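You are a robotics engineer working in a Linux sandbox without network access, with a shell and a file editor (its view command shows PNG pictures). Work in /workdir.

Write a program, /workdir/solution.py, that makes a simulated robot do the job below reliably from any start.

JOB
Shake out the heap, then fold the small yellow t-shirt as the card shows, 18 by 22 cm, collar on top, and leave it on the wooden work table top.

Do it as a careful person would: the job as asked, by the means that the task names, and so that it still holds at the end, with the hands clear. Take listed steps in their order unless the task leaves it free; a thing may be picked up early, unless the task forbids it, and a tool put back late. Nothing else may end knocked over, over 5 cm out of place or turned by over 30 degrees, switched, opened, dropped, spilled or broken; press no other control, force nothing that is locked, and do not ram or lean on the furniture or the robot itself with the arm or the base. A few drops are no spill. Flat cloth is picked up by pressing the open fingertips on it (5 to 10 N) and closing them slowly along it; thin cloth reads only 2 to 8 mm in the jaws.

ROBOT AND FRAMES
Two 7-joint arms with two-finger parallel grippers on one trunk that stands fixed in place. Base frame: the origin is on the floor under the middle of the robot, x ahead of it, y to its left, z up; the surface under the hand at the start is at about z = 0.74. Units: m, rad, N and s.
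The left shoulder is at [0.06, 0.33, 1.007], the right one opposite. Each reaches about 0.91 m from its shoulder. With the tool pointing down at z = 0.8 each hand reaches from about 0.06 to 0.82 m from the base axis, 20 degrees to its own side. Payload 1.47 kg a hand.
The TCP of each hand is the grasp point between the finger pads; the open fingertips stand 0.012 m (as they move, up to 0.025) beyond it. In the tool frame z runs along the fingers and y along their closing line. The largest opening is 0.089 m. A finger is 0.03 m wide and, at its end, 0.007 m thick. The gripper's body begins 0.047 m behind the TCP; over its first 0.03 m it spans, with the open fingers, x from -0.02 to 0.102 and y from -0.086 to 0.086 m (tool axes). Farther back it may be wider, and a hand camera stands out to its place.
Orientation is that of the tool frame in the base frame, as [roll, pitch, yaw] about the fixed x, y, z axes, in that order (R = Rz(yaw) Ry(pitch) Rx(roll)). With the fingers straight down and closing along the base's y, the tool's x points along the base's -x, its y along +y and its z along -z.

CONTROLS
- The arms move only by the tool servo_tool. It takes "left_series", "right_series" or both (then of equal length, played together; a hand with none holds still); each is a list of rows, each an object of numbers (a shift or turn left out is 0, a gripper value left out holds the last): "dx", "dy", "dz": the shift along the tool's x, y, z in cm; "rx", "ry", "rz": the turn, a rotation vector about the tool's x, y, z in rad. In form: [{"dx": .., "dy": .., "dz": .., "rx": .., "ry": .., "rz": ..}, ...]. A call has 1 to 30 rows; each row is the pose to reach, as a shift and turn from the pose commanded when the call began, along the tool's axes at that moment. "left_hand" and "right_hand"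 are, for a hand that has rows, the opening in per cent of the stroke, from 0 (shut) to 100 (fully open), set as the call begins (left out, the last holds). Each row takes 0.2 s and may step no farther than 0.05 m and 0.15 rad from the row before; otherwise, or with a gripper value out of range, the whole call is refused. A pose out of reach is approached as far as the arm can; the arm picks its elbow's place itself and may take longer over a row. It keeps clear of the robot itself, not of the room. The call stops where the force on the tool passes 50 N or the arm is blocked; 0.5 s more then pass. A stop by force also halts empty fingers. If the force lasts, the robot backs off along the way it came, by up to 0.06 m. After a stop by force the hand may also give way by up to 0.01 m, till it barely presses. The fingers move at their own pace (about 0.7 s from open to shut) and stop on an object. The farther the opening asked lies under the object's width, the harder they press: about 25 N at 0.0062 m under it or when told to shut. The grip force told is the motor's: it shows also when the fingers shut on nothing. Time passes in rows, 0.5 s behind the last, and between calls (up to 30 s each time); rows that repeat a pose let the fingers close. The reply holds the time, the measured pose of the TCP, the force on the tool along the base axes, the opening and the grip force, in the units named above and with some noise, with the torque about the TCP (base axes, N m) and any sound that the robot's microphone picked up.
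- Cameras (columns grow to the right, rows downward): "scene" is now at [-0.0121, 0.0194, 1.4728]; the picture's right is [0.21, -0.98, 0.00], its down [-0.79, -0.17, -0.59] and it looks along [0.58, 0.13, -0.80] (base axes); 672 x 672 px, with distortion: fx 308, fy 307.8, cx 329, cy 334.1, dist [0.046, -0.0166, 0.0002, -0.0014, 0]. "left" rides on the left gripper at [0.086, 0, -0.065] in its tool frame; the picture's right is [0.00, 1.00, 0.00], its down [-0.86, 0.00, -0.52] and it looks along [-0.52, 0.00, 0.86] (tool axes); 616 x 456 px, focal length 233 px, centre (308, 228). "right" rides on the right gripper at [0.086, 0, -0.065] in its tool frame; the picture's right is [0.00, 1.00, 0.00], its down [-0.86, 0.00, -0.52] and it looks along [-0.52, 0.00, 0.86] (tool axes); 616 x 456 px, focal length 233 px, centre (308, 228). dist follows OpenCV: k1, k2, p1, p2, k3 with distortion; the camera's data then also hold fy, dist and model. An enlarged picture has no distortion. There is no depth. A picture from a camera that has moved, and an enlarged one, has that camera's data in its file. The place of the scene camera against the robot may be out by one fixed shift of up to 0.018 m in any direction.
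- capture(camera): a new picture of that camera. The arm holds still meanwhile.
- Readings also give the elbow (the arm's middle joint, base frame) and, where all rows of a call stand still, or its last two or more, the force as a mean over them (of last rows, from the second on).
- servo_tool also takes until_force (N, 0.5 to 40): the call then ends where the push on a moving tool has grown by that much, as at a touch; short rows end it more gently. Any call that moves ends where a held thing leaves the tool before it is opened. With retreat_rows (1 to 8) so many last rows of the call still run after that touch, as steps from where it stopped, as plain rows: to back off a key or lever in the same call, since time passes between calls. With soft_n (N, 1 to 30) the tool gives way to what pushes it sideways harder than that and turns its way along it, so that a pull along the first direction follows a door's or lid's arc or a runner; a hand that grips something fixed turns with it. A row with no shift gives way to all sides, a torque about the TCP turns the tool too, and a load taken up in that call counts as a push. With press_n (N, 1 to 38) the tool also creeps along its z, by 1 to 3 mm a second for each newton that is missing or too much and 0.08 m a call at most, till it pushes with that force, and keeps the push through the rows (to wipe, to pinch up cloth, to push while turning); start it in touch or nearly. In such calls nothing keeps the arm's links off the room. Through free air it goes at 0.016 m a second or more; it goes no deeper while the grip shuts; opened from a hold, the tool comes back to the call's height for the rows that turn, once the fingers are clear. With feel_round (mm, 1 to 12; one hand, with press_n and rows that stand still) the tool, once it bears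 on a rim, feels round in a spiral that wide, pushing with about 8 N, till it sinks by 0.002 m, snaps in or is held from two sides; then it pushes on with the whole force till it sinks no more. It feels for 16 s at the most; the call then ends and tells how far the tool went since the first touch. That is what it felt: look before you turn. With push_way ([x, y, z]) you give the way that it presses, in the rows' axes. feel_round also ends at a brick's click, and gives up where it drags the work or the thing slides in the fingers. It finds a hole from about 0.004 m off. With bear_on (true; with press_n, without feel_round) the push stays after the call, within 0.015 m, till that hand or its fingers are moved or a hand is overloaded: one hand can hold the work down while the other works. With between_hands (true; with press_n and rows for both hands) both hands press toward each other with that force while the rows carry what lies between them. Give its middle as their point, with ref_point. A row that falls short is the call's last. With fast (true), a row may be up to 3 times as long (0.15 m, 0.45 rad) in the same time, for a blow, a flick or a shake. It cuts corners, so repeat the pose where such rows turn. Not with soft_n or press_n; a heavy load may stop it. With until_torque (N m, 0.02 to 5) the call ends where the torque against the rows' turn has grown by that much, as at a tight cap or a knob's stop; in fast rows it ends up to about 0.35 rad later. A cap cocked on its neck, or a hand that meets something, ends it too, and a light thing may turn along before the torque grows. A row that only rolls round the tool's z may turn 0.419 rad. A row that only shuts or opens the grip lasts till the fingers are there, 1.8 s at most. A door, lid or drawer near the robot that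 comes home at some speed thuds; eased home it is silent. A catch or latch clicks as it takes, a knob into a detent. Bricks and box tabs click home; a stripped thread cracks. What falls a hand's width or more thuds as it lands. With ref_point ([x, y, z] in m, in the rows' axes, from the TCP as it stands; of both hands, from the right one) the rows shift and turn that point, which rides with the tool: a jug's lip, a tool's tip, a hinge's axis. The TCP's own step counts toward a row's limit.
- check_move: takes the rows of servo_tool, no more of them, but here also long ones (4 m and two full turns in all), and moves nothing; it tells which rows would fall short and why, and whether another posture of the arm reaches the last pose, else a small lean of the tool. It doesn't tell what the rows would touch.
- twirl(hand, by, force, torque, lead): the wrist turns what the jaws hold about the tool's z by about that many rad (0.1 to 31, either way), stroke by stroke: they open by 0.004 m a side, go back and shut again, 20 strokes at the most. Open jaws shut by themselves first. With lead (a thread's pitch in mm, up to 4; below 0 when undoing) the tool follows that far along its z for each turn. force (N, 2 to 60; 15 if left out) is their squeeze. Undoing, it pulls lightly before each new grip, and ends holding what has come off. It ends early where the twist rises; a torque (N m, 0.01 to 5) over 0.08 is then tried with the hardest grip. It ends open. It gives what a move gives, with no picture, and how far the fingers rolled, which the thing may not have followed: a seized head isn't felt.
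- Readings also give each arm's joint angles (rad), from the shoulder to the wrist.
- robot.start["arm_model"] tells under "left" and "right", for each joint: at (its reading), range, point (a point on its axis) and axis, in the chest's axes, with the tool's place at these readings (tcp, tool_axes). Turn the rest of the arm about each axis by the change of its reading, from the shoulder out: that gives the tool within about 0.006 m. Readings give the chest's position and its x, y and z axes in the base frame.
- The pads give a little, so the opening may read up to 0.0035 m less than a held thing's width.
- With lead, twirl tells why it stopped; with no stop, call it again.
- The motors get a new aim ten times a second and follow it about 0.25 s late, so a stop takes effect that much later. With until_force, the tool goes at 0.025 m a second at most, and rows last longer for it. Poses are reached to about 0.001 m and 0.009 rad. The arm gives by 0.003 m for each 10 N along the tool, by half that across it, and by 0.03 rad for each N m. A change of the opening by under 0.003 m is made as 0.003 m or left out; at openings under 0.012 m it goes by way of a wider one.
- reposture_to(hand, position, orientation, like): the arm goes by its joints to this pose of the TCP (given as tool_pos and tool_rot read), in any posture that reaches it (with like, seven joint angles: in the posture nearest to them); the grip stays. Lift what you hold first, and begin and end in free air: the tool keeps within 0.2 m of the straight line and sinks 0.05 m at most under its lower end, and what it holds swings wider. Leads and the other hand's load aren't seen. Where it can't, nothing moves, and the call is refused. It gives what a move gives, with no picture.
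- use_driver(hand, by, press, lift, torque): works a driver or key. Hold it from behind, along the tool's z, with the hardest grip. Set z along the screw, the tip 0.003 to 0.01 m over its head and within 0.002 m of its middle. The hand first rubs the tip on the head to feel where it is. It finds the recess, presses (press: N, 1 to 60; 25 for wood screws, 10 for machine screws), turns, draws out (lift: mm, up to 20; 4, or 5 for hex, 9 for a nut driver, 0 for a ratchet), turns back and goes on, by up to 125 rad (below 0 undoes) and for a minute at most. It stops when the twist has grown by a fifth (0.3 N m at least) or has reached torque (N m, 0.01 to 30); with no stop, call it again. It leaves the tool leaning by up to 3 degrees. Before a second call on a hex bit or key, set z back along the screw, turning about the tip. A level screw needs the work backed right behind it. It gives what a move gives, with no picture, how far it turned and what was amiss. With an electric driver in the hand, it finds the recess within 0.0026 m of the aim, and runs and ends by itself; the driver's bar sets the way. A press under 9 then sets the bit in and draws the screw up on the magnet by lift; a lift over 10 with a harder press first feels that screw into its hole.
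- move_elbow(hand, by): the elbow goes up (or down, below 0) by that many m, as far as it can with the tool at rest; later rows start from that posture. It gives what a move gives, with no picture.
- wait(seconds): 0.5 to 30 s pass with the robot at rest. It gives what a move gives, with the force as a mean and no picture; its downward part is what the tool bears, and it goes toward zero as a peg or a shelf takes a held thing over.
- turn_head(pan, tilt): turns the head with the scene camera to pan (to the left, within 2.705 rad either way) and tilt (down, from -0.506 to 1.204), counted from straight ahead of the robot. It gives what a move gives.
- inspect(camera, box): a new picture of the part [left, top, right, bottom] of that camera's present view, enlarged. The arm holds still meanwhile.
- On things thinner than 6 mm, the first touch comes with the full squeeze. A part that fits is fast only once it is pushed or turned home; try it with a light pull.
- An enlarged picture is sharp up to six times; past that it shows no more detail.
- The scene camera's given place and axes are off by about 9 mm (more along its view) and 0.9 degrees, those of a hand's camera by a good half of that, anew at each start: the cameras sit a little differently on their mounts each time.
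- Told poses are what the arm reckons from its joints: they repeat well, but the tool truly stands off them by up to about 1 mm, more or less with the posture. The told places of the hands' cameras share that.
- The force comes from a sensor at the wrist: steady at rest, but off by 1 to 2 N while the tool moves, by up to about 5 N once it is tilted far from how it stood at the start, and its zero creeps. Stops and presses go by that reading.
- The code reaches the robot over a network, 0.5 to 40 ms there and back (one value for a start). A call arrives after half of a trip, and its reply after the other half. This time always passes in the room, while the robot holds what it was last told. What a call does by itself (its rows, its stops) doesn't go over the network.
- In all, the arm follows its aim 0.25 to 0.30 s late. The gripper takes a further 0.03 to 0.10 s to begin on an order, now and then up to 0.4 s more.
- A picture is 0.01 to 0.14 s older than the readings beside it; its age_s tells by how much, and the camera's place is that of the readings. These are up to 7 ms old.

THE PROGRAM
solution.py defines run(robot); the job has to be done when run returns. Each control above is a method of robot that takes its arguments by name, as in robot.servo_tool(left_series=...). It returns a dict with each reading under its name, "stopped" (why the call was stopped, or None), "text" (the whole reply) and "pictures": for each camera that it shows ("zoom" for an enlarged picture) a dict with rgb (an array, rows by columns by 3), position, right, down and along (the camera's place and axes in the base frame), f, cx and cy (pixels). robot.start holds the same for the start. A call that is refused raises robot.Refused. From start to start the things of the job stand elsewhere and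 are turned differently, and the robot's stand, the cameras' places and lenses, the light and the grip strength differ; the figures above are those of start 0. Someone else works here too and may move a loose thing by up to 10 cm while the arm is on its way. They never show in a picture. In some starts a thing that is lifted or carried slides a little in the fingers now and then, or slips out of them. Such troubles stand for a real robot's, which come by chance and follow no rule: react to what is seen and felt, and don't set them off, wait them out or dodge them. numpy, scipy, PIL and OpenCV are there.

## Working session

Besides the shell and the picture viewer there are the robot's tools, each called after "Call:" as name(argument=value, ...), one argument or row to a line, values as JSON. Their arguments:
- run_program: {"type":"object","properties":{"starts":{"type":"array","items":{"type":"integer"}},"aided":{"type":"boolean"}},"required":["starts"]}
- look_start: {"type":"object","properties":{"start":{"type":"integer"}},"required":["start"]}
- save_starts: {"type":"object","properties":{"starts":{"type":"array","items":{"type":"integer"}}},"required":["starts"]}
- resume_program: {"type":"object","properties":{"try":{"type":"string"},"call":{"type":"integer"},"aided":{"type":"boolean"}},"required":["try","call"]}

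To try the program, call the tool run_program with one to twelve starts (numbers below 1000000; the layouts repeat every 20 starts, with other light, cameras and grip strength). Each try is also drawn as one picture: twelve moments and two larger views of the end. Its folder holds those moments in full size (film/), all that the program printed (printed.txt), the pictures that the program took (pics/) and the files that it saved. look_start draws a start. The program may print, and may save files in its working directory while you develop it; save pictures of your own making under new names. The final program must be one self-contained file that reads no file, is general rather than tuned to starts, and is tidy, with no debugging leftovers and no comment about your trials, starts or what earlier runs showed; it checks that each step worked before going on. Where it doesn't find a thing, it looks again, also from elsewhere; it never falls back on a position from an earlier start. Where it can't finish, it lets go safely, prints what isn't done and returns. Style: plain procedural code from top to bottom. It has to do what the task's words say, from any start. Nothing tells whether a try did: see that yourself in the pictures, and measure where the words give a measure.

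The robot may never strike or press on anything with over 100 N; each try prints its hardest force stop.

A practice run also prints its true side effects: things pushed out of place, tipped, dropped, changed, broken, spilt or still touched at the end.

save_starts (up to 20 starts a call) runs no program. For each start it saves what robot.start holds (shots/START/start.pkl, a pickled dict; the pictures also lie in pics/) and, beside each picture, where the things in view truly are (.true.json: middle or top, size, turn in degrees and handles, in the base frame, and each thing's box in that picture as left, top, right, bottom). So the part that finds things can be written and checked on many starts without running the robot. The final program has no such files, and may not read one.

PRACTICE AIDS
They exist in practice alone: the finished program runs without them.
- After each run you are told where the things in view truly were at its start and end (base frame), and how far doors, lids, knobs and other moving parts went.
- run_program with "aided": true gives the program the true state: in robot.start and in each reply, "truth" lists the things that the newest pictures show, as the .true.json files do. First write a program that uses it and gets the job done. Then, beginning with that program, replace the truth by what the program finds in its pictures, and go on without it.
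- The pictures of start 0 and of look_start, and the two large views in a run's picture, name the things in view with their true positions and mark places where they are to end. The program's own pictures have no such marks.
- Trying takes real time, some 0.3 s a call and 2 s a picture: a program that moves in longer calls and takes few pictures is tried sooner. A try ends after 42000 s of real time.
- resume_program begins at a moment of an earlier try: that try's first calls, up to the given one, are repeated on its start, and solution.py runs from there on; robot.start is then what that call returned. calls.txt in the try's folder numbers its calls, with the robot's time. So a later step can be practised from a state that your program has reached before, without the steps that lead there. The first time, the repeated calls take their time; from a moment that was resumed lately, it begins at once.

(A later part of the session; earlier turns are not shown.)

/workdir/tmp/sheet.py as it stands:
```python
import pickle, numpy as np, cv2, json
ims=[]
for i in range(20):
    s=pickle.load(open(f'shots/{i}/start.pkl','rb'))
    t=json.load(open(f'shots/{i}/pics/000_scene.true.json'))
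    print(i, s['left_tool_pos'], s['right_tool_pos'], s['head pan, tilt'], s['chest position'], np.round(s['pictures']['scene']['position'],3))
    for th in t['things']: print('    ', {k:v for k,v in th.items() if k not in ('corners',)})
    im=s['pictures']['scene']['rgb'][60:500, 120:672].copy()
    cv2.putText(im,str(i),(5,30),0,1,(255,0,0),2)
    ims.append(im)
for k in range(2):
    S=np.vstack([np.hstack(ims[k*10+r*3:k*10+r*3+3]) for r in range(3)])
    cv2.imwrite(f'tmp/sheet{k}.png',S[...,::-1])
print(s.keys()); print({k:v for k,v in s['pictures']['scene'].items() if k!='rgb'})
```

```bash
cd /workdir; cat src/a_base.py src/b_see.py
```

```text
"""Shake out a heaped t-shirt and fold it as the card shows: face down, sides in, hem up, turn over."""
import cv2
import numpy as np
from scipy.optimize import least_squares, minimize
from scipy.spatial.transform import Rotation

HANDS = ("left", "right")
SIDE = {"left": 1.0, "right": -1.0}
UP = np.array([0.0, 0.0, 1.0])
TIP = 0.0245            # how far the nearly shut fingertips stand beyond the TCP
WIDTH, LENGTH = 0.18, 0.22          # the folded size on the card
OPENING = 40            # per cent, for a pinch
BITE = 0.022            # cloth that a pinch takes, from the edge to the inner finger
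DRAW = 0.016            # how far the inner finger draws the cloth along as it shuts

# The plan view of the table: rows run toward the robot, columns to its right.
CELL, FAR, LEFT = 0.002, 0.98, 0.56
GRID = np.stack(np.meshgrid(np.arange(FAR, 0.32, -CELL), np.arange(LEFT, -0.66, -CELL), indexing="ij"), -1)

# The flat shirt: along from the hem, and across from the middle.
HALF = np.array([(0, 0.157), (0.258, 0.157), (0.245, 0.195), (0.333, 0.243), (0.40, 0.13), (0.435, 0.06),
                 (0.445, 0.05), (0.433, 0.02)])
PATTERN = np.vstack([HALF, HALF[::-1] * (1, -1)])
PLACES = {"hem": (0.0, 0.157), "sleeve": (0.333, 0.243), "shoulder": (0.388, 0.15)}
MIDDLE = np.array([0.23, 0.0])

state = {}


class Trouble(Exception):
    """A step did not work; the shirt has to be put down and looked at again."""


# ---------------------------------------------------------------- geometry

def unit(v):
    return np.asarray(v, float) / max(np.linalg.norm(v), 1e-9)


def way(angle):
    return np.array([np.cos(angle), np.sin(angle)])


def angle_of(v):
    return float(np.arctan2(v[1], v[0]))


def across(v):
    return np.array([-v[1], v[0]])


def wrap(angle, period=2 * np.pi):
    return (angle + period / 2) % period - period / 2


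def at(xy, height):
    return np.array([xy[0], xy[1], state["table"] + height])


def down(heading=0.0, lean=0.0, toward=None):
    """Tool axes: fingers down, camera on the side of heading, fingertips swung by lean to the side of toward."""
    toward = heading if toward is None else toward
    tilt = Rotation.from_rotvec(np.array([np.sin(toward), -np.cos(toward), 0.0]) * lean)
    return (tilt * Rotation.from_euler("z", heading)).as_matrix() @ np.diag([1.0, -1.0, -1.0])


def shoulder(hand):
    return np.array([0.06, 0.33 * SIDE[hand], 1.007])


def azimuth(hand, point):
    return angle_of(point[:2] - shoulder(hand)[:2])


def reaches(hand, point, axes):
    wrist = point - (0.247 + TIP) * axes[:, 2] - shoulder(hand)
    along = wrist @ axes[:, 2]
    return np.hypot(along, np.linalg.norm(wrist - along * axes[:, 2]) - 0.076) < 0.625


def pose(hand, point, heading, least=0.0, toward=None):
    """The fingertips at point, with the tool leaning no more than the reach asks for."""
    toward = azimuth(hand, point) if toward is None else toward
    for lean in np.arange(least, 1.4, 0.02):
        axes = down(heading, lean, toward)
        if reaches(hand, point, axes):
            break
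    return point, axes


def arm_points(hand, point, axes):
    """Points along the forearm, wrist, gripper and camera, with the elbow up."""
    flange = point - (0.247 + TIP) * axes[:, 2]
    back = shoulder(hand) - flange
    wrist = flange + 0.076 * unit(back - (back @ axes[:, 2]) * axes[:, 2])
    line = wrist - shoulder(hand)
    span = min(np.linalg.norm(line), 0.645)
    along = (0.298 ** 2 - 0.351 ** 2 + span ** 2) / (2 * span)
    lift = unit(UP - unit(line)[2] * unit(line)) * np.sqrt(max(0.298 ** 2 - along ** 2, 0))
    elbow = shoulder(hand) + unit(line) * along + lift
    body = point - 0.1 * axes[:, 2]
    joints = [elbow, wrist, flange, body, body + 0.065 * axes[:, 0]]
    return np.vstack([np.linspace(a, b, 8) for a, b in zip(joints, joints[1:])])


def gap(poses):
    """The least distance between the middle lines of the two arms."""
    left, right = (arm_points(hand, *poses[hand]) for hand in HANDS)
    return np.linalg.norm(left[:, None] - right, axis=-1).min()


# ---------------------------------------------------------------- moving

def axes_of(hand):
    return Rotation.from_euler("xyz", state["reply"][hand + "_tool_rot"]).as_matrix()


def heading_of(hand):
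    axes = axes_of(hand)
    return angle_of(axes[:2, 0] - axes[:2, 2] * axes[2, 0] / (axes[2, 2] - 1))


def tip(hand):
    return np.array(state["reply"][hand + "_tool_pos"]) + axes_of(hand)[:, 2] * TIP


def holds(hand):
    return 0.0008 < state["reply"][hand + "_grip_width"] < 0.03 and hand in state["shut"]


def row(hand, point, axes):
    start = axes_of(hand)
    shift = start.T @ (point - axes[:, 2] * TIP - state["reply"][hand + "_tool_pos"]) * 100
    turn = Rotation.from_matrix(start.T @ axes).as_rotvec()
    return dict(zip(("dx", "dy", "dz", "rx", "ry", "rz"), (round(float(v), 4) for v in (*shift, *turn))))


def play(paths, opening=None, **options):
    """Run the hands through lists of poses; raises Trouble at a stop or where the cloth is lost."""
    if opening is not None:
        state["shut"] = state["shut"] | set(paths) if opening == 0 else state["shut"] - set(paths)
    count = len(next(iter(paths.values())))
    for first in range(0, count, 30):
        call = dict(options)
        for hand, path in paths.items():
            call[hand + "_series"] = [row(hand, *p) for p in path[first:first + 30]]
            if opening is not None:
                call[hand + "_hand"] = opening
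        t, t0 = time.time(), state["reply"]["time"]  #dev
        state["reply"] = state["robot"].servo_tool(**call)
        miss = max(np.linalg.norm(tip(h) - paths[h][min(first + 29, count - 1)][0]) for h in paths)  #dev
        log("      servo", min(30, count - first), "rows", round(state["reply"]["time"] - t0, 1), "s", round(time.time() - t), "real", state["reply"]["stopped"] or "", "MISS %.3f" % miss if miss > 0.006 and "press_n" not in options else "", "GAP %.3f" % g if (g := min(gap({h: paths[h][k] if h in paths else (tip(h), axes_of(h)) for h in HANDS}) for k in range(count))) < 0.15 else "")  #dev
        if state["reply"]["stopped"] and "until_force" not in options:
            raise Trouble("a move was stopped: " + state["reply"]["stopped"])
        if not all(holds(hand) for hand in state["shut"]):
            raise Trouble("a hand has no cloth in it")


def travel(stations, step=0.045, opening=None, **options):
    """Go through stations (hand: pose, and maybe a step of their own) in straight lines."""
    hands = [hand for hand in HANDS if any(hand in station for station in stations)]
    now = {hand: (tip(hand), axes_of(hand)) for hand in hands}
    paths = {hand: [] for hand in hands}
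    for station in stations:
        goal = {hand: station.get(hand, now[hand]) for hand in hands}
        turns = {hand: Rotation.from_matrix(now[hand][1].T @ goal[hand][1]).as_rotvec() for hand in hands}
        count = 1
        for hand in hands:
            far = np.linalg.norm(goal[hand][0] - now[hand][0]) + TIP * np.linalg.norm(turns[hand][:2])
            count = max(count, far / station.get("step", step),
                        np.linalg.norm(turns[hand]) / (0.3 if options.get("fast") else 0.135))
        for share in np.linspace(0, 1, int(np.ceil(count)) + 1)[1:]:
            for hand in hands:
                point, axes = now[hand]
                paths[hand].append((point + (goal[hand][0] - point) * share,
                                    axes @ Rotation.from_rotvec(turns[hand] * share).as_matrix()))
        now = goal
    play(paths, opening, **options)


def raised(hands, by):
    return {hand: (tip(hand) + UP * by, axes_of(hand)) for hand in hands}


def aside(hand):
    return at((0.40, 0.46 * SIDE[hand]), 0.38), down(0.3 * SIDE[hand])


def pinch_pose(hand, xy, heading, least=0.0):
    """A pose on the table, closing across heading with level fingertips; turned and leant if the reach asks for it."""
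    line = azimuth(hand, xy)
    off = wrap(heading - line, np.pi)
    for share in (1.0, 0.75, 0.5, 0.25, 0.0):
        for lean in np.arange(least, 0.6 if share else 1.0, 0.04):
            axes = down(line + off * share, lean)
            point = at(xy + way(line + off * share) * min(0.01, 0.04 * lean), 0.0)
            if reaches(hand, point + UP * 0.03, axes):
                return point, axes
    return point, axes


def hover(poses, height):
    """The poses with the lowest corner of the fingers that far above them, back along the fingers."""
    return {hand: (point + UP * 0.015 * abs(axes[2, 0]) + (UP - axes[:, 2]) / 2 * height, axes)
            for hand, (point, axes) in poses.items()}


def pinch(poses, opening=OPENING, force=6):
    """Press the open fingertips on the cloth and shut them along it."""
    first = {hand: aside(hand) for hand in HANDS} | hover(poses, 0.11)
    travel([first], 0.1, opening, fast=True)
    travel([hover(poses, 0.04), dict(hover(poses, 0.008), step=0.03)])
    play({hand: [(tip(hand), axes_of(hand))] * 4 for hand in poses}, press_n=force)
    report("  pressed")  #dev
    play({hand: [(tip(hand) + axes_of(hand)[:, 0] * 0.0002 * k, axes_of(hand)) for k in (1, 2, 1)]
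          for hand in poses}, 0, press_n=force)
    report("  closed")  #dev


def let_go(opening=55, shift=None):
    """Open the hands that are shut and draw them up, clear of the cloth."""
    hands = sorted(state["shut"])
    stations = []
    for height, share in ((0.001, 0), (0.002, 0), (0.003, 0), (0.025, 0.6), (0.06, 1), (0.10, 1)):
        stations.append({hand: (tip(hand) + (UP - axes_of(hand)[:, 2]) / 2 * height
                                + (np.append(shift, 0) * share if shift is not None else 0), axes_of(hand))
                         for hand in hands})
    travel(stations, opening=opening)
    report("  released")  #dev


# ---------------------------------------------------------------- seeing

def project(picture, points):
    points = np.asarray(points, float) - picture["position"]
    depth = np.maximum(points @ picture["along"], 1e-3)
    x, y = points @ picture["right"] / depth, points @ picture["down"] / depth
    if picture.get("dist") is not None:
        k1, k2, p1, p2, k3 = picture["dist"]
        r = np.minimum(x * x + y * y, 3)
        gain = 1 + k1 * r + k2 * r * r + k3 * r ** 3
        x, y = x * gain + 2 * p1 * x * y + p2 * (r + 2 * x * x), y * gain + p1 * (r + 2 * y * y) + 2 * p2 * x * y
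    return np.stack([x * picture["f"] + picture["cx"], y * picture.get("fy", picture["f"]) + picture["cy"]], -1) - 0.5


def yellow(rgb):
    r, g, b = np.moveaxis(cv2.GaussianBlur(rgb.astype(np.float32), (0, 0), 0.7), -1, 0)
    return (g - b > 0.30 * (r + 6)) & (g - b > 0.52 * (r - b)) & (r > 0.9 * g)


def blue(rgb):
    r, g, b = np.moveaxis(cv2.GaussianBlur(rgb.astype(np.float32), (0, 0), 0.7), -1, 0)
    return (b > 1.25 * r + 4) & (b > 1.2 * g + 3)


def finger_marks(rgb):
    """The innermost column and the top row of each open finger in a hand camera's picture."""
    bright = cv2.resize(rgb[235:345, 160:456].max(-1).astype(np.float32), None, fx=4, fy=4,
                        interpolation=cv2.INTER_CUBIC)
    marks = []
    for part, side in ((bright[:, :592], -1), (bright[:, :591:-1], 1)):
        part = cv2.GaussianBlur(part, (0, 0), 2)
        dark = part < (np.percentile(part, 5) + np.percentile(part, 50)) / 2
        _, labels, sizes, _ = cv2.connectedComponentsWithStats(dark.astype(np.uint8))
        finger = labels == 1 + np.argmax(sizes[1:, 4])
        top = np.argmax(finger.sum(1) >= 16)
        inner = np.argmax(finger[top:top + 240].sum(0)[::-1] >= 16)
        marks += [side * inner / 4, 7 + top / 4]
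    return np.array(marks)


def mount_error(picture):
    """How the camera sits on its mount (shift and turn in its own axes), from where it sees its fingers."""
    marks = finger_marks(picture["rgb"])
    corners = np.array([(-0.0444, 0.044, 0.1146), (-0.047, 0.02327, 0.1025),
                        (0.0444, 0.044, 0.1146), (0.047, 0.02327, 0.1025)])

    def misfit(error):
        seen = Rotation.from_rotvec(error[3:]).inv().apply(corners - error[:3])
        pixels = seen[range(4), [0, 1, 0, 1]] / seen[:, 2] * picture["f"]
        return np.r_[(pixels - marks) / 0.7, error[:3] / 0.0035, error[3:] / 0.005]

    fit = least_squares(misfit, np.zeros(6))
    log("   mount", marks, fit.x * 1000, fit.cost)  #dev
    return (fit.x, marks) if fit.cost < 16 else None


def plan_view(hand, height):
    """A hand camera's picture laid on the plane at that height over the table, and where it is valid."""
    picture = dict(state["robot"].capture(camera=hand)["pictures"][hand])
    error, marks = state["mount"][hand]
    axes = np.stack([picture["right"], picture["down"], picture["along"]], 1)
    picture["position"] = picture["position"] + axes @ error[:3]
    picture["right"], picture["down"], picture["along"] = (axes @ Rotation.from_rotvec(error[3:]).as_matrix()).T
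    pixels = project(picture, np.dstack([GRID, np.full(GRID.shape[:2], state["table"] + height)]))
    u, v = np.moveaxis(pixels.astype(np.float32), -1, 0)
    x, y = u - picture["cx"], v - picture["cy"]
    free = y < min(marks[1], marks[3]) - 5
    if hand not in state["shut"]:
        free |= (x > marks[0] + 6) & (x < marks[2] - 6) & (y < 150)
    return cv2.remap(picture["rgb"], u, v, cv2.INTER_LINEAR), free & (abs(x) < picture["cx"] - 2) & (v > 1)


def lookout(x=0.62, y=0.0, lean=0.33):
    return {hand: pose(hand, at((x, y + 0.15 * SIDE[hand]), 0.36), 0.0, lean, 0.0) for hand in HANDS}


def go_and_rest(station):
    travel([station], 0.1, 100, fast=True)
    travel([station])


def biggest(mask):
    """The largest patch of a mask, filled, with its outline on the table; None if there is none to speak of."""
    mask = cv2.morphologyEx(mask.astype(np.uint8), cv2.MORPH_OPEN, np.ones((3, 3)))
    mask = cv2.morphologyEx(mask, cv2.MORPH_CLOSE, np.ones((5, 5)))
    contours = cv2.findContours(mask, cv2.RETR_EXTERNAL, cv2.CHAIN_APPROX_NONE)[0]
    contour = max(contours, key=cv2.contourArea, default=None)
    if contour is None or cv2.contourArea(contour) * CELL ** 2 < 0.006:
        return None
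    return cv2.drawContours(np.zeros_like(mask), [contour], 0, 1, -1) > 0, GRID[contour[:, 0, 1], contour[:, 0, 0]]


def combine(views):
    """The shirt as all views that see a place agree on it: its mask, outline and the blue of its print."""
    cloth = np.any([valid for _, valid in views], 0)
    for rgb, valid in views:
        near = cv2.dilate(yellow(rgb).astype(np.uint8), np.ones((21, 21))) > 0
        ink = cv2.dilate((blue(rgb) & near).astype(np.uint8), np.ones((3, 3))) > 0
        cloth &= yellow(rgb) | ink | ~valid
    found = biggest(cloth)
    if found is None:
        return None
    ink = np.any([blue(rgb) & valid for rgb, valid in views], 0) & found[0]
    return {"mask": found[0], "outline": found[1], "print": GRID[ink], "views": views}


def look(height=0.005, x=0.62):
    """Find the shirt from above with both hand cameras; from further places too if it isn't there."""
    for y in (0.0, 0.15, -0.15):
        go_and_rest(lookout(x, y))
        shirt = combine([plan_view(hand, height) for hand in HANDS])
        if shirt:
            report("look")  #dev
            return shirt
    raise Trouble("the shirt is not to be seen on the table")


def front_edge(views):
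    """Where the table top begins, seen as the sharpest rise in brightness ahead of the robot."""
    rows = (GRID[:, 0, 0] < 0.55)
    rises = []
    for rgb, valid in views:
        red = np.log(rgb[..., 0] + 8.0)
        usable = valid & ~yellow(rgb) & (abs(GRID[..., 1]) < 0.3)
        rises.append(np.where(np.roll(usable, 2, 0) & np.roll(usable, -2, 0),
                              np.roll(red, 2, 0) - np.roll(red, -2, 0), 0)[rows][:-2])
    return float(GRID[rows, 0, 0][np.argmax(np.hstack(rises).sum(1))])


def print_faces_robot(place):
    """Whether the head camera sees the blue of the print about this place on the hanging shirt."""
    scene = state["scene"]
    centre = project(scene, place)
    half = 0.09 * scene["f"] / ((place - scene["position"]) @ scene["along"])
    box = [int(v) for v in np.clip(np.r_[centre - half, centre + half], 0, scene["rgb"].shape[0])]
    rgb = state["robot"].inspect(camera="scene", box=box)["pictures"]["zoom"]["rgb"]
    dump("face", rgb)  #dev
    log("   face: blue", blue(rgb).mean(), "yellow", yellow(rgb).mean())  #dev
    return blue(rgb).mean() > 0.008


# ---------------------------------------------------------------- the shirt's pattern, folded over once

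def rim(polygon, spacing=0.01):
    return np.vstack([np.linspace(a, b, int(np.linalg.norm(b - a) / spacing) + 1, endpoint=False)
                      for a, b in zip(polygon, np.roll(polygon, -1, 0))])


def beyond(fit, points):
    """How far points of the pattern lie beyond the crease of fit = (x, y, turn, crease angle, crease offset)."""
    return (np.asarray(points) - MIDDLE) @ way(fit[3]) - fit[4]


def placed(fit, points):
    return fit[:2] + (np.asarray(points) - MIDDLE) @ np.array([way(fit[2]), across(way(fit[2]))])


def folded(fit, points):
    """Where points of the pattern lie on the table."""
    return placed(fit, points - 2 * np.maximum(beyond(fit, points), 0)[..., None] * way(fit[3]))


def drawn(fit, edge, shrink=2):
    depth = beyond(fit, edge)[:, None]
    picture = np.zeros((GRID.shape[0] // shrink, GRID.shape[1] // shrink), np.uint8)
    for shift in (np.maximum(depth, 0), depth + np.maximum(depth, 0)) if depth.max() > 0 else (0 * depth,):
        cells = ((FAR, LEFT) - placed(fit, edge - shift * way(fit[3])))[:, ::-1] / CELL / shrink
        cv2.fillPoly(picture, [np.round(cells * 16).astype(np.int32)], 1, shift=4)
    return picture


def signature(mask, shrink=2):
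    """The middle of a shape and how far it reaches from there in 72 directions."""
    points = GRID[::shrink, ::shrink][:mask.shape[0], :mask.shape[1]][mask > 0]
    centre = points.mean(0)
    offsets = points - centre
    reach = np.zeros(72)
    sectors = np.round(np.arctan2(offsets[:, 1], offsets[:, 0]) / (np.pi / 36)).astype(int) % 72
    np.maximum.at(reach, sectors, np.linalg.norm(offsets, axis=1))
    return centre, reach


def fit_pattern(shirt):
    """The place and single crease of the pattern that best explain the outline, and the share they explain."""
    edge = rim(PATTERN)
    if "shapes" not in state:
        creases = [(0.0, 0.4)] + [(a, d) for a in np.arange(36) * np.pi / 18 for d in np.arange(0, 0.2, 0.02)]
        state["shapes"] = [(crease, *signature(drawn(np.array([0.65, 0, 0, *crease]), edge))) for crease in creases]
    mask = shirt["mask"][::2, ::2][:GRID.shape[0] // 2, :GRID.shape[1] // 2].astype(np.uint8)
    centre, reach = signature(mask)
    turned = np.array([np.roll(reach, -k) for k in range(72)])
    guesses = []
    for crease, middle, shape in state["shapes"]:
        errors = np.abs(turned - shape).mean(1)
        turn = np.argmin(errors) * np.pi / 36
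        origin = centre + ((0.65, 0) - middle) @ np.array([way(turn), across(way(turn))])
        guesses.append((errors.min(), np.array([*origin, turn, *crease])))
    guesses.sort(key=lambda guess: guess[0])
    starts = []
    for _, fit in guesses:
        if all(abs(wrap(fit[2] - s[2])) > 0.4 or abs(wrap(fit[3] - s[3])) > 0.4 for s in starts):
            starts.append(fit)
        if len(starts) == 7:
            break

    def unexplained(fit):
        model = drawn(fit, edge)
        return cv2.countNonZero(model ^ mask) / cv2.countNonZero(model | mask)

    steps = np.vstack([np.zeros(5), np.diag([0.015, 0.015, 0.08, 0.15, 0.02])])
    results = [minimize(unexplained, fit, method="Nelder-Mead",
                        options={"initial_simplex": fit + steps, "maxfev": 220}) for fit in starts]
    best = min(results, key=lambda result: result.fun)
    state["others"] = sorted((round(1 - r.fun, 3), np.round(r.x[2:], 2).tolist()) for r in results)[::-1]  #dev
    return best.x, 1 - best.fun


def nearest(outline, point):
    return outline[np.argmin(np.linalg.norm(outline - point, axis=1))]


def free_place(shirt, fit, name, side):
    """A named place of the pattern on the outline, if it is seen there with no other part of the shirt on it."""
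    place = np.array(PLACES[name]) * (1, side)
    point = folded(fit, place)
    cloth = np.vstack([MIDDLE + (rim(PATTERN) - MIDDLE) * share for share in np.linspace(0.1, 1, 16)])
    foreign = folded(fit, cloth[np.linalg.norm(cloth - place, axis=1) > 0.09])
    seen = nearest(shirt["outline"], point)
    if beyond(fit, place) > 0.025 or np.linalg.norm(foreign - point, axis=1).min() < 0.028:
        return None
    return seen if np.linalg.norm(seen - point) < (0.02 if name == "shoulder" else 0.03) else None
```

```bash
cd /workdir; cat src/c_spread.py src/d_fold.py
```

```text
# ---------------------------------------------------------------- getting ready

def get_ready():
    """Bring the arms to a handy posture, set the cameras right and find the table's height and front edge."""
    robot = state["robot"]
    for hand in HANDS:
        state["reply"] = robot.reposture_to(hand=hand, position=[0.55, 0.22 * SIDE[hand], state["table"] + 0.32],
                                            orientation=[np.pi, 0.0, 0.0], like=[0.25, -0.1, 0, 2.0, 0, 1.2, 0.25])
    state["reply"] = robot.turn_head(pan=0.0, tilt=0.75)
    state["scene"] = robot.capture(camera="scene")["pictures"]["scene"]
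    state["mount"] = {}
    for x, y in ((0.74, 0.0), (0.70, -0.12), (0.76, 0.1)):
        go_and_rest(lookout(x, y, 0.62))
        for hand in set(HANDS) - set(state["mount"]):
            found = mount_error(robot.capture(camera=hand)["pictures"][hand])
            if found:
                state["mount"][hand] = found
        if len(state["mount"]) == 2:
            break
    else:
        raise Trouble("the hand cameras do not show the fingers clearly")
    shirt = look()
    state["edge"] = front_edge(shirt["views"])
    log("edge", state["edge"])  #dev
    if V.get("no_touch"): return  #dev
    spots = [np.array([state["edge"] + 0.12, y]) for y in (-0.3, -0.15, 0.15, 0.3)]
    spot = max(spots, key=lambda xy: np.linalg.norm(nearest(shirt["outline"], xy) - xy))
    hand = "left" if spot[1] > 0 else "right"
    travel([{h: aside(h) for h in HANDS} | {hand: (at(spot, 0.09), down())}], 0.1, 30, fast=True)
    travel([{hand: (at(spot, 0.035), down())}], 0.03)
    travel([{hand: (at(spot, -0.035), down())}], 0.005, until_force=4)
    if not state["reply"]["stopped"]:
        raise Trouble("the table top was not felt")
    report("touch")  #dev
    state["table"] = tip(hand)[2] + 0.0003 * max(state["reply"][hand + "_wrist_force"][2], 0)
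    log("table", state["table"])  #dev
    travel([raised([hand], 0.09)])


# ---------------------------------------------------------------- shaking out and spreading

def inward(shirt, point):
    near = GRID[shirt["mask"] & (np.linalg.norm(GRID - point, axis=-1) < 0.04)]
    return unit(near.mean(0) - point)


def in_reach(points):
    """Which points lie on the table where one hand or the other can pinch them."""
    far = np.hypot(points[..., 0] - 0.06, abs(points[..., 1]) - 0.33)
    return (points[..., 0] > state["edge"] + 0.012) & (far < 0.88)


def lay_in_line(hand):
    """Let the shirt hang from one hand, shake it and lay it out along the table."""
    side, x = SIDE[hand], state["edge"] + 0.13
    top, axes = pose(hand, at((x, 0.25 * side), 0.61), 0.0, 0.5)
    shake = [{hand: (top - UP * drop, axes), "step": 0.14} for drop in (0.11, 0, 0, 0.11, 0, 0)]
    travel([raised([hand], 0.06), {hand: (top, axes)}] + shake, 0.085, fast=True)
    report("  hanging")  #dev
    travel([{hand: pose(hand, at((x, 0.16 * side), 0.47), -0.3 * side, 0.4)},
            {hand: pose(hand, at((x + 0.01, -0.28 * side), 0.02), -0.9 * side)}], 0.065, fast=True)
    state["held"] = [tip(hand)[:2]]
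    let_go()


def hang_by(shirt, point):
    hand = "left" if point[1] > -0.02 else "right"
    into = inward(shirt, point)
    pinch({hand: pinch_pose(hand, point + 0.018 * into, angle_of(into))})
    lay_in_line(hand)


def give_way(hand, turn):
    """How far the nearer hand of a pair leans, to stay under the other arm when the pair is turned."""
    return 0.38 * max(np.sin(turn) * SIDE[hand], 0) ** 3


def pair_poses(first, second):
    """Pinches at two places, closing across the line between them, each with the hand that suits it."""
    options = []
    for left, right in ((first, second), (second, first)):
        line = angle_of(left - right)
        if np.sin(line) > -0.25:
            poses = {hand: pinch_pose(hand, xy, line, give_way(hand, line - np.pi / 2))
                     for hand, xy in zip(HANDS, (left, right))}
            if all(reaches(hand, *hover(poses, 0.03)[hand]) for hand in HANDS):
                options.append((min(gap(poses), gap(hover(poses, 0.11))), poses))
    room, poses = max(options, key=lambda option: option[0], default=(0, None))
    return poses if room > 0.13 else None


def pair(x, height, half, y=0.0, turn=0.0):
    """Both hands on a level line through (x, y), turned from straight across by turn."""
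    line = way(np.pi / 2 + turn) * half
    return {hand: pose(hand, at(np.array([x, y]) + line * SIDE[hand], height), state["headings"][hand] + turn,
                       give_way(hand, turn)) for hand in HANDS}


def pull():
    forces = [np.array(state["reply"][hand + "_wrist_force"]) for hand in HANDS]
    return float((forces[1] - forces[0]) @ unit(tip("left") - tip("right")) / 2)


def lift_pair(depth, most):
    """Lift the shirt in both hands, draw its upper edge taut and shake it; gives half the distance of the hands."""
    line = (tip("left") - tip("right"))[:2]
    turn = wrap(angle_of(line) - np.pi / 2)
    state["headings"] = {hand: np.pi / 2 * np.sign(wrap(heading_of(hand) - turn)) for hand in HANDS}
    half = min(np.linalg.norm(line) / 2, most) - 0.008
    middle = (tip("left") + tip("right"))[:2] / 2
    x, height = state["edge"] + 0.02, depth + 0.06
    halfway = pair((middle[0] + x) / 2, height / 2 + 0.03, half, middle[1] / 2, turn / 2)
    travel([raised(HANDS, 0.05), halfway, pair(x, height, half)], 0.075, fast=True)
    report("  raised")  #dev
    slack = min(pull(), 1.5)
    while pull() < slack + 0.8 and half < most:
        half += 0.008 if half > most - 0.04 and most < 0.2 else 0.012
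        travel([pair(x, height, half)])
        log("   half", half, "pull", pull())  #dev
    half -= min(0.008, max(pull() - slack - 1.2, 0) * 0.002)
    travel([pair(x, height - drop, half) for drop in (0.08, 0, 0, 0.08, 0, 0)], 0.14, fast=True)
    report("  shaken")  #dev
    shot(at((x, 0), height - 0.17), 0.33, "pair")  #dev
    return half


def drag_out(depth, half, step):
    """Lower the hanging shirt in front of the table and draw it over the edge, so that it lies smooth."""
    edge = state["edge"]
    end = edge + 0.035 + depth
    travel([pair(edge - 0.025, depth - 0.02, half), pair(edge - 0.03, 0.13, half), pair(edge + 0.09, 0.05, half),
            pair(end - 0.04, 0.03, half), dict(pair(end, 0.018, half), step=0.03)], step, fast=step > 0.047)
    report("  laid")  #dev
    state["held"] = [tip(hand)[:2] for hand in HANDS]
    let_go()


def change_hands(half):
    """Lay the held edge down pointing away from the robot, and take it again with the hands changed over."""
    turn = np.pi / 2 if state["headings"]["left"] < 0 else -np.pi / 2
    side, x = np.sign(turn), state["edge"] + 0.06 + half
    travel([pair(x - 0.06, 0.42, half, 0.26 * side, 0.5 * turn), pair(x - 0.02, 0.22, half, 0.17 * side, 0.75 * turn),
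            pair(x, 0.06, half, 0.04 * side, turn), dict(pair(x, 0.018, half, -0.02 * side, turn), step=0.03)],
           0.06, fast=True)
    spots = {hand: tip(other)[:2] - (0, BITE * side) for hand, other in zip(HANDS, HANDS[::-1])}
    let_go()
    shirt = look()
    mark("swap", shirt, list(spots.values()))  #dev
    edges = {hand: nearest(shirt["outline"], spot) for hand, spot in spots.items()}
    if any(np.linalg.norm(edges[hand] - spots[hand]) > 0.03 for hand in HANDS):
        raise Trouble("the shoulders are not where they were laid")
    pinch({hand: pinch_pose(hand, edge + (0, 0.004 * side), 0.0, give_way(hand, -turn))
           for hand, edge in edges.items()})


def hold_shoulders(poses):
    """Take the shirt by its shoulders and lay it face down, with the hem toward the robot."""
    depth = PLACES["shoulder"][0] - BITE
    pinch(poses)
    half = lift_pair(depth, 0.175)
    if print_faces_robot((tip("left") + tip("right")) / 2 - UP * 0.08):
        change_hands(half)
        half = lift_pair(depth, 0.175)
    drag_out(depth, half, 0.046)


def hold_and_lay(poses, depth, most):
    pinch(poses)
    drag_out(depth, lift_pair(depth, most), 0.06)


def edge_poses(shirt, fit, name):
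    """Pinches on both shoulders or both hem corners, if they lie free."""
    points = [free_place(shirt, fit, name, side) for side in (1, -1)]
    if points[0] is None or points[1] is None or not in_reach(np.array(points)).all():
        return None
    line = unit(points[0] - points[1])
    into = across(line) * np.sign(across(line) @ (placed(fit, MIDDLE) - points[0]))
    inset = 0.012 if name == "hem" else 0.0
    spots = []
    for point, side in zip(points, (1, -1)):
        offsets = shirt["outline"] - (point - line * side * inset)
        close = offsets[(abs(offsets @ line) < 0.003) & (abs(offsets @ into) < 0.03)] @ into
        spots.append(point - line * side * inset + into * (0.004 + (close.min() if len(close) else 0)))
    return pair_poses(*spots)


def tip_poses(shirt, first, second):
    return pair_poses(*(point + 0.018 * inward(shirt, point) for point in (first, second)))


def is_new(points):
    """Whether one of these points is well away from where the hands last held the shirt."""
    return any(all(np.linalg.norm(point - held) > 0.1 for held in state["held"]) for point in points)


def longest_chord(shirt, new):
    """The two points of the outline that lie farthest apart; if new, not the two that were last held."""
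    points = shirt["outline"][in_reach(shirt["outline"])][::2]
    lengths = np.linalg.norm(points[:, None] - points, axis=-1)
    if new:
        lengths *= np.array([is_new([point]) for point in points])[:, None]
    first, second = np.unravel_index(np.argmax(lengths), lengths.shape)
    return points[first], points[second], lengths[first, second]


def far_corners(shirt, fit):
    """Pinches on a sleeve and the hem corner across from it, or on both sleeves, where they lie free."""
    for names, sides in ((("hem", "sleeve"), (1, -1)), (("hem", "sleeve"), (-1, 1)), (("sleeve", "sleeve"), (1, -1)),
                         (("hem", "sleeve"), (1, 1)), (("hem", "sleeve"), (-1, -1))):
        points = [free_place(shirt, fit, name, side) for name, side in zip(names, sides)]
        if all(p is not None and in_reach(p) for p in points) and is_new(points):
            if np.linalg.norm(points[0] - points[1]) > 0.28:
                return tip_poses(shirt, *points)
    return None


def open_further(shirt, fit, share, done):
    """Do the one hold that promises most for the shirt as it lies, and name it."""
    known = share > (0.87 if done[-1] in ("corners", "hem", "shoulders") else 0.92)
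    note = "%.2f a%.3f" % (share, shirt["mask"].sum() * CELL ** 2)  #dev
    if known and (poses := edge_poses(shirt, fit, "shoulder")):
        mark("shoulders", shirt, [p[0] for p in poses.values()], fit, note)  #dev
        hold_shoulders(poses)
        return "shoulders"
    if known and (poses := edge_poses(shirt, fit, "hem")):
        mark("hem", shirt, [p[0] for p in poses.values()], fit, note)  #dev
        hold_and_lay(poses, HALF[:, 0].max() - BITE, 0.165)
        return "hem"
    poses = far_corners(shirt, fit) if known else None
    first, second, length = longest_chord(shirt, done[-1] != "line")
    note += " l%.2f" % length  #dev
    if not poses and done[-1] != "heap" and length > (0.3 if done[-2:] == ["line", "line"] else 0.45):
        poses = tip_poses(shirt, first, second)
    if poses:
        mark("corners", shirt, [p[0] for p in poses.values()], fit, note)  #dev
        hold_and_lay(poses, 0.33, 0.275)
        return "corners"
    points = shirt["outline"][in_reach(shirt["outline"])]
    away_from = state["held"] or [GRID[shirt["mask"]].mean(0)]
    distance = np.min([np.linalg.norm(points - place, axis=1) for place in away_from], 0)
    mark("line", shirt, [points[np.argmax(distance)]], fit, note)  #dev
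    hang_by(shirt, points[np.argmax(distance)])
    return "line"


def recover():
    """After a slip or a stop, lay down whatever a hand still holds."""
    holding = [hand for hand in HANDS if holds(hand)]
    empty = [hand for hand in HANDS if hand not in holding[:1]]
    state["shut"], state["held"] = set(holding[:1]), []
    travel([raised(empty, 0.002), raised(empty, 0.004), raised(empty, 0.1)], opening=60)
    travel([{hand: aside(hand) for hand in empty}])
    if holding:
        lay_in_line(holding[0])


# ---------------------------------------------------------------- folding

def local(points, frame):
    """Points as (along, across) in frame = (origin, angle)."""
    return (points - frame[0]) @ np.array([way(frame[1]), across(way(frame[1]))]).T


def world(point, frame):
    return frame[0] + point[0] * way(frame[1]) + point[1] * across(way(frame[1]))


def border(shirt, frame, axis, side, stations):
    """How far the shirt reaches along one axis of the frame, to one side, at stations on the other axis."""
    points = local(shirt["outline"], frame)
    reach = [points[abs(points[:, 1 - axis] - s) < 0.003, axis] * side for s in np.atleast_1d(stations)]
    return side * np.array([r.max() + CELL / 2 if len(r) else np.nan for r in reach])


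def straight(stations, values):
    """Slope and offset of the line that most of the values lie on."""
    known = ~np.isnan(values)
    if known.sum() < 4:
        raise Trouble("an edge of the shirt is not where it should be")
    return least_squares(lambda p: p[0] * stations[known] + p[1] - values[known], (0.0, np.median(values[known])),
                         loss="soft_l1", f_scale=0.002).x


def squared(shirt, frame, sides, length):
    """The frame turned to run along these side edges, and moved to the near end of the shirt."""
    stations = np.arange(0.03, length, 0.01)
    lines = [straight(stations, border(shirt, frame, 1, side, stations)) for side in sides]
    slope, offset = np.mean(lines, 0)
    frame = world((0, offset if len(sides) == 2 else 0), frame), frame[1] + np.arctan(slope)
    near = np.nanmedian(border(shirt, frame, 0, -1, np.arange(-0.07, 0.071, 0.01)))
    return world((near, 0), frame), frame[1]


def arc(start, end, rise, share):
    """A point on the way of a fold, which leaves start and comes down on end."""
    return start + (end - start) * (1 - np.cos(np.pi * share)) / 2 + UP * rise * np.sin(np.pi * share)


def fold_side(shirt, frame, side, crease):
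    """Take the sleeve and the hem corner of one side and lay them in, over a crease that far from the middle."""
    far_hand, near_hand = HANDS if side > 0 else HANDS[::-1]
    points = local(shirt["outline"], frame)
    sleeve = points[(points[:, 0] > 0.2) & (points[:, 1] * side > 0.15)]
    corner = np.nanmedian(border(shirt, frame, 0, -1, side * np.arange(0.11, 0.141, 0.01)))
    stations = {near_hand: corner + 0.016, far_hand: sleeve[np.argmax(sleeve[:, 1] * side), 0] - 0.01}
    poses, ends, rises = {}, {}, {}
    for hand, u in stations.items():
        edge = side * np.nanmean(border(shirt, frame, 1, side, u + np.array([-0.008, 0, 0.008])))
        flap = edge - BITE - crease - 0.003
        poses[hand] = pinch_pose(hand, world((u, side * (edge - 0.004)), frame), frame[1], 0.32 * (hand == near_hand))
        ends[hand] = at(world((local(poses[hand][0][:2], frame)[0], side * (crease + 0.003 + DRAW - flap)), frame), 0.02)
        rises[hand] = V.get("rise", 0.55) * flap
        log("   side", hand, "u", u, "edge", edge, "flap", flap)  #dev
    mark("side", shirt, [p[0] for p in poses.values()] + list(ends.values()))  #dev
    pinch(poses)
    starts = {hand: tip(hand) for hand in HANDS}
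    stations = []
    for share in np.linspace(0, 1, 10)[1:]:
        points = {hand: arc(starts[hand], ends[hand], rises[hand], share) for hand in HANDS}
        swing = np.array([0.32, side * V.get("tilt", 0.45) * share])
        tilt = down(frame[1], np.linalg.norm(swing), frame[1] + angle_of(swing))
        stations.append({near_hand: (points[near_hand], tilt),
                         far_hand: pose(far_hand, points[far_hand], frame[1], toward=frame[1])})
    travel(stations, 0.047)
    report("  folded")  #dev
    shot(at((0.64, 0), 0), 0.3, "side_held")  #dev
    let_go(45, -side * across(way(frame[1])) * 0.01)


def close_pair(frame, u, height, half, lean=0.0):
    """Both hands side by side across the strip, closing along it, with their cameras turned outward."""
    poses = {}
    for hand in HANDS:
        point, heading = at(world((u, half * SIDE[hand]), frame), height), frame[1] + SIDE[hand] * np.pi / 2
        for forward in np.arange(lean, 1.0, 0.02):
            swing = forward * way(frame[1]) - 0.1 * way(heading) * (1 + 2 * max(forward, 0))
            axes = down(heading, np.linalg.norm(swing), angle_of(swing))
            if reaches(hand, point, axes):
                break
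        poses[hand] = point, axes
    return poses


def fold_hem(shirt, frame):
    """Take the hem at both corners and lay it on the collar."""
    half = 0.062
    hem = np.nanmean(border(shirt, frame, 0, -1, [-half - 0.008, -half, half, half + 0.008]))
    length = np.nanmax(border(shirt, frame, 0, 1, np.arange(-0.07, 0.07, 0.005))) - hem
    poses = close_pair(frame, hem + 0.004, 0.0, half)
    mark("strip", shirt, [p[0] for p in poses.values()])  #dev
    pinch(poses)
    slide = world((hem + length, 0), frame)[0] - DRAW - V.get("collar_x", 0.76)
    start = hem + 0.004 - slide
    reach = length - 2 * BITE - 0.012
    log("   hem", hem, "length", length, "slide", slide)  #dev

    def stations(shares, start, end):
        points = [arc(np.array([start, 0, 0.03]), np.array([end, 0, 0.032]), 0.1, share) for share in shares]
        return [close_pair(frame, u, height, half) for u, _, height in points]

    travel([close_pair(frame, hem, 0.02, half), close_pair(frame, start, 0.03, half)]
           + stations(np.linspace(0, 0.6, 7)[1:], start, start + reach), 0.04)
    held = combine([plan_view(hand, 0.008) for hand in HANDS])
    mark("midway", held)  #dev
    shot(at((0.6, 0), 0), 0.3, "midway")  #dev
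    collar = np.nanmax(border(held, frame, 0, 1, np.arange(-0.07, 0.07, 0.005)))
    log("   collar seen", collar, "expected", hem + length - DRAW - slide)  #dev
    if not abs(collar - (hem + length - DRAW - slide)) < 0.04:
        raise Trouble("the collar is not where it should be")
    travel(stations((0.7, 0.8, 0.9, 1.0), start, collar - BITE - 0.006), 0.04)
    report("  folded")  #dev
    shot(at((0.64, 0), 0), 0.2, "hem_held")  #dev
    let_go(45, way(frame[1]) * 0.01)
    return world((collar - length / 2, 0), frame), frame[1]


def turn_over(shirt, frame):
    """Take the folded shirt by its crease, lift it and lay it down on its other face."""
    half = 0.06
    crease = np.nanmean(border(shirt, frame, 0, -1, [-half, half]))
    poses = close_pair(frame, crease + V.get("deep", 0.008), 0.0, half)
    mark("packet", shirt, [p[0] for p in poses.values()])  #dev
    pinch({hand: (point + UP * 0.012, axes) for hand, (point, axes) in poses.items()}, V.get("open", 55), 8)
    u = crease
    travel([close_pair(frame, u - 0.005, 0.04, half), close_pair(frame, u - 0.03, 0.14, half),
            close_pair(frame, u - 0.07, 0.235, half)], 0.045)
    shot(at((0.5, 0), 0.1), 0.2, "hanging")  #dev
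    travel([close_pair(frame, u - 0.04, 0.19, half), close_pair(frame, u + 0.04, 0.13, half),
            close_pair(frame, u + 0.13, 0.06, half), close_pair(frame, u + 0.18, 0.03, half),
            dict(close_pair(frame, u + 0.2, 0.022, half), step=0.02)], 0.04)
    report("  turned")  #dev
    shot(at((0.62, 0), 0), 0.2, "turn_held")  #dev
    let_go(60, way(frame[1]) * 0.01)
```

```bash
cd /workdir; cat src/dev_tools.py src/x_foldtest.py src/x_both.py src/mk.sh; cat dev/sheet.py dev/ed.py
```

```text
import time, traceback
LOG = open("log.txt", "w", buffering=1)
V = {}


def log(*a):
    print(*[np.round(x, 3).tolist() if isinstance(x, (np.ndarray, float)) else x for x in a], file=LOG)


def report(tag=""):
    r = state["reply"]
    log(tag, "t", r["time"], *[f"| {h[0]} {np.round(tip(h), 3).tolist()} F {r[h+'_wrist_force']} w {r[h+'_grip_width']}" for h in HANDS])
    log("        Q", r["left_joint angles"], r["right_joint angles"])
    for t in r.get("truth", []):
        if "own_corners" in t:
            log("     T", "H", t["own_corners"][:2], "S", t["own_corners"][2:], "N", t["neck"], "open", t["lies_open"], "top", t["top_z"], {k: v for k, v in t.items() if k not in ("name", "own_corners", "neck", "lies_open", "top_z", "corners", "centre", "box")})


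def dump(name, rgb):
    state["n"] = state.get("n", 0) + 1
    cv2.imwrite("d%02d_%s.jpg" % (state["n"], name), np.ascontiguousarray(rgb[..., ::-1]))


def shot(centre, half, name):
    pic = state["scene"]
    c = project(pic, centre)
    h = half * pic["f"] / ((np.array(centre) - pic["position"]) @ pic["along"])
    dump(name, state["robot"].inspect(camera="scene", box=[int(b) for b in np.clip([c[0] - h, c[1] - h, c[0] + h, c[1] + h], 0, 672)])["pictures"]["zoom"]["rgb"])


def picture_of(shirt, points=(), fit=None, text=""):
    (a, va), (b, vb) = shirt["views"][:2]
    im = cv2.resize(np.where((((GRID[..., 1] > 0) & va) | ~vb)[..., None], a, b), None, fx=2, fy=2, interpolation=cv2.INTER_CUBIC)
    px = lambda p: tuple(int(round(v)) for v in ((LEFT - p[1]) / CELL * 2 + 0.5, (FAR - p[0]) / CELL * 2 + 0.5))
    for p in shirt["outline"]:
        im[px(p)[::-1]] = (0, 255, 255)
    if fit is not None:
        e = rim(PATTERN, 0.006)
        for p, d in zip(folded(fit, e), beyond(fit, e)):
            cv2.circle(im, px(p), 1, (255, 0, 255) if d > 0 else (0, 0, 255), -1)
    for p in points:
        cv2.circle(im, px(p), 7, (255, 0, 0), 2)
    for t in state.get("reply", {}).get("truth", []):
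        if "own_corners" in t:
            for k, p in zip("HHSSN", t["own_corners"] + [t["neck"]]):
                cv2.circle(im, px(p), 3, (255, 255, 255), -1)
                cv2.putText(im, k, px(p), 0, 0.7, (255, 255, 255), 2)
    im = np.ascontiguousarray(im[:, 180:940])
    cv2.putText(im, text, (5, 22), 0, 0.7, (255, 255, 255), 2)
    return im


def mark(name, shirt, points=(), fit=None, text=""):
    dump(name, picture_of(shirt, points, fit, text))
    np.savez_compressed("m%02d_%s.npz" % (state["n"], name), mask=shirt["mask"], outline=shirt["outline"], ink=shirt["print"])

def begin(robot):
    state.update(robot=robot, reply=robot.start, table=0.74, shut=set(), held=[])
    V["no_touch"] = True
    get_ready()


def sizes(shirt, frame, length):
    st = np.arange(0.01, length, 0.02)
    log("   L", border(shirt, frame, 1, 1, st)); log("   R", border(shirt, frame, 1, -1, st))
    st = np.arange(-0.08, 0.081, 0.02)
    log("   near", border(shirt, frame, 0, -1, st)); log("   far", border(shirt, frame, 0, 1, st))


def test(robot):
    begin(robot)
    shirt = look()
    fit, q = fit_pattern(shirt)
    poses = edge_poses(shirt, fit, "shoulder")
    mark("flat", shirt, [p[0] for p in poses.values()], fit, "%.2f" % q)
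    hold_shoulders(poses)
    shirt = look()
    fit, q = fit_pattern(shirt)
    mark("flat", shirt, [], fit, "%.2f" % q)
    shot(at((0.64, 0), 0), 0.3, "flat")
    frame = squared(shirt, (placed(fit, (0, 0)), wrap(fit[2])), (1, -1), 0.22)
    log("frame", frame[0], frame[1]); sizes(shirt, frame, 0.44)
    fold_side(shirt, frame, -1, WIDTH / 2)
    shirt = look()
    shot(at((0.64, 0), 0), 0.3, "one")
    sizes(shirt, frame, 0.44)
    frame = squared(shirt, frame, (-1,), 0.40)
    done = -np.nanmedian(border(shirt, frame, 1, -1, np.arange(0.03, 0.4, 0.01)))
    log("frame", frame[0], frame[1], done)
    fold_side(shirt, frame, 1, WIDTH - done)
    shirt = look(0.008)
    shot(at((0.64, 0), 0), 0.3, "two")
    frame = squared(shirt, frame, (1, -1), 0.40)
    log("frame", frame[0], frame[1]); sizes(shirt, frame, 0.44)
    frame = fold_hem(shirt, frame)
    shirt = look(0.012)
    shot(at((0.64, 0), 0), 0.2, "three")
    frame = squared(shirt, frame, (1, -1), 0.19)
    log("frame", frame[0], frame[1]); sizes(shirt, frame, 0.22)
    turn_over(shirt, frame)
    shirt = look(0.012)
    mark("end", shirt)
    shot(at((0.64, 0), 0), 0.2, "end")
    frame = squared(shirt, frame, (1, -1), 0.19)
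    log("frame", frame[0], frame[1]); sizes(shirt, frame, 0.22)


def run(robot):
    try:
        log("start", time.strftime("%H:%M:%S"))
        test(robot)
    except Exception:
        log(traceback.format_exc())
        print("CRASH")
    log("end", time.strftime("%H:%M:%S"))

def test_spread(robot):
    state.update(robot=robot, reply=robot.start, table=0.74, shut=set(), held=[])
    get_ready()
    done = ["heap"]
    for _ in range(7):
        shirt = look()
        fit, share = fit_pattern(shirt)
        log("==", done, share, fit, state["others"][:3], time.strftime("%H:%M:%S"))
        if done[-1] == "shoulders" and share > 0.88:
            break
        try:
            done.append(open_further(shirt, fit, share, done))
        except Trouble as e:
            log("TROUBLE", e); report("trouble")
            recover()
            done.append("heap")
    else:
        shirt = look(); fit, share = fit_pattern(shirt)
    mark("last", shirt, [], fit, "%.2f" % share)
    shot(at((0.64, 0), 0), 0.3, "last")


def run(robot):
    try:
        log("start", time.strftime("%H:%M:%S"))
        (test if robot.start["time"] > 1 else test_spread)(robot)
    except Exception:
        log(traceback.format_exc())
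        print("CRASH")
    log("end", time.strftime("%H:%M:%S"))
#!/bin/bash
# mk.sh main-file: builds a development solution.py
cd /workdir/src; cat a_base.py b_see.py c_spread.py d_fold.py dev_tools.py "$@" > ../solution.py; python3 -m py_compile ../solution.py
import sys,glob; sys.path.insert(0,'/workdir/dev')
from vis import *
import argparse
a=argparse.ArgumentParser(); a.add_argument('pats',nargs='+'); a.add_argument('-c',type=int,default=4); a.add_argument('-s',type=int,default=400); a.add_argument('-o',default='/workdir/tmp/a.png'); a=a.parse_args()
fs=[f for p in a.pats for f in sorted(glob.glob(p))]
save(a.o,tile([cv2.imread(f)[...,::-1] for f in fs],a.c,a.s,[f.replace('runs/','').replace('pics/','').replace('start','s')[:-4] for f in fs]))
def sub(f,a,b,n=1):
    f='/workdir/src/'+f; s=open(f).read(); assert s.count(a)>=1,(f,a); assert n==0 or s.count(a)==n,(f,a,s.count(a)); open(f,'w').write(s.replace(a,b))
```

```bash
cd /workdir; for s in 0 1 2 4; do python3 dev/sheet.py "runs/008_start$s/d*.jpg" -c 4 -s 470 -o tmp/s$s.png; done; ls runs
```

```text
001_start0
003_start0
004_start1
004_start2
004_start3
004_start4
005_start0
005_start1
005_start11
005_start12
005_start2
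005_start3
005_start4
005_start5
005_start6
005_start7
005_start8
005_start9
006_start0
006_start2
006_start3
006_start5
007_start3
008_start0
008_start1
008_start2
008_start4
```

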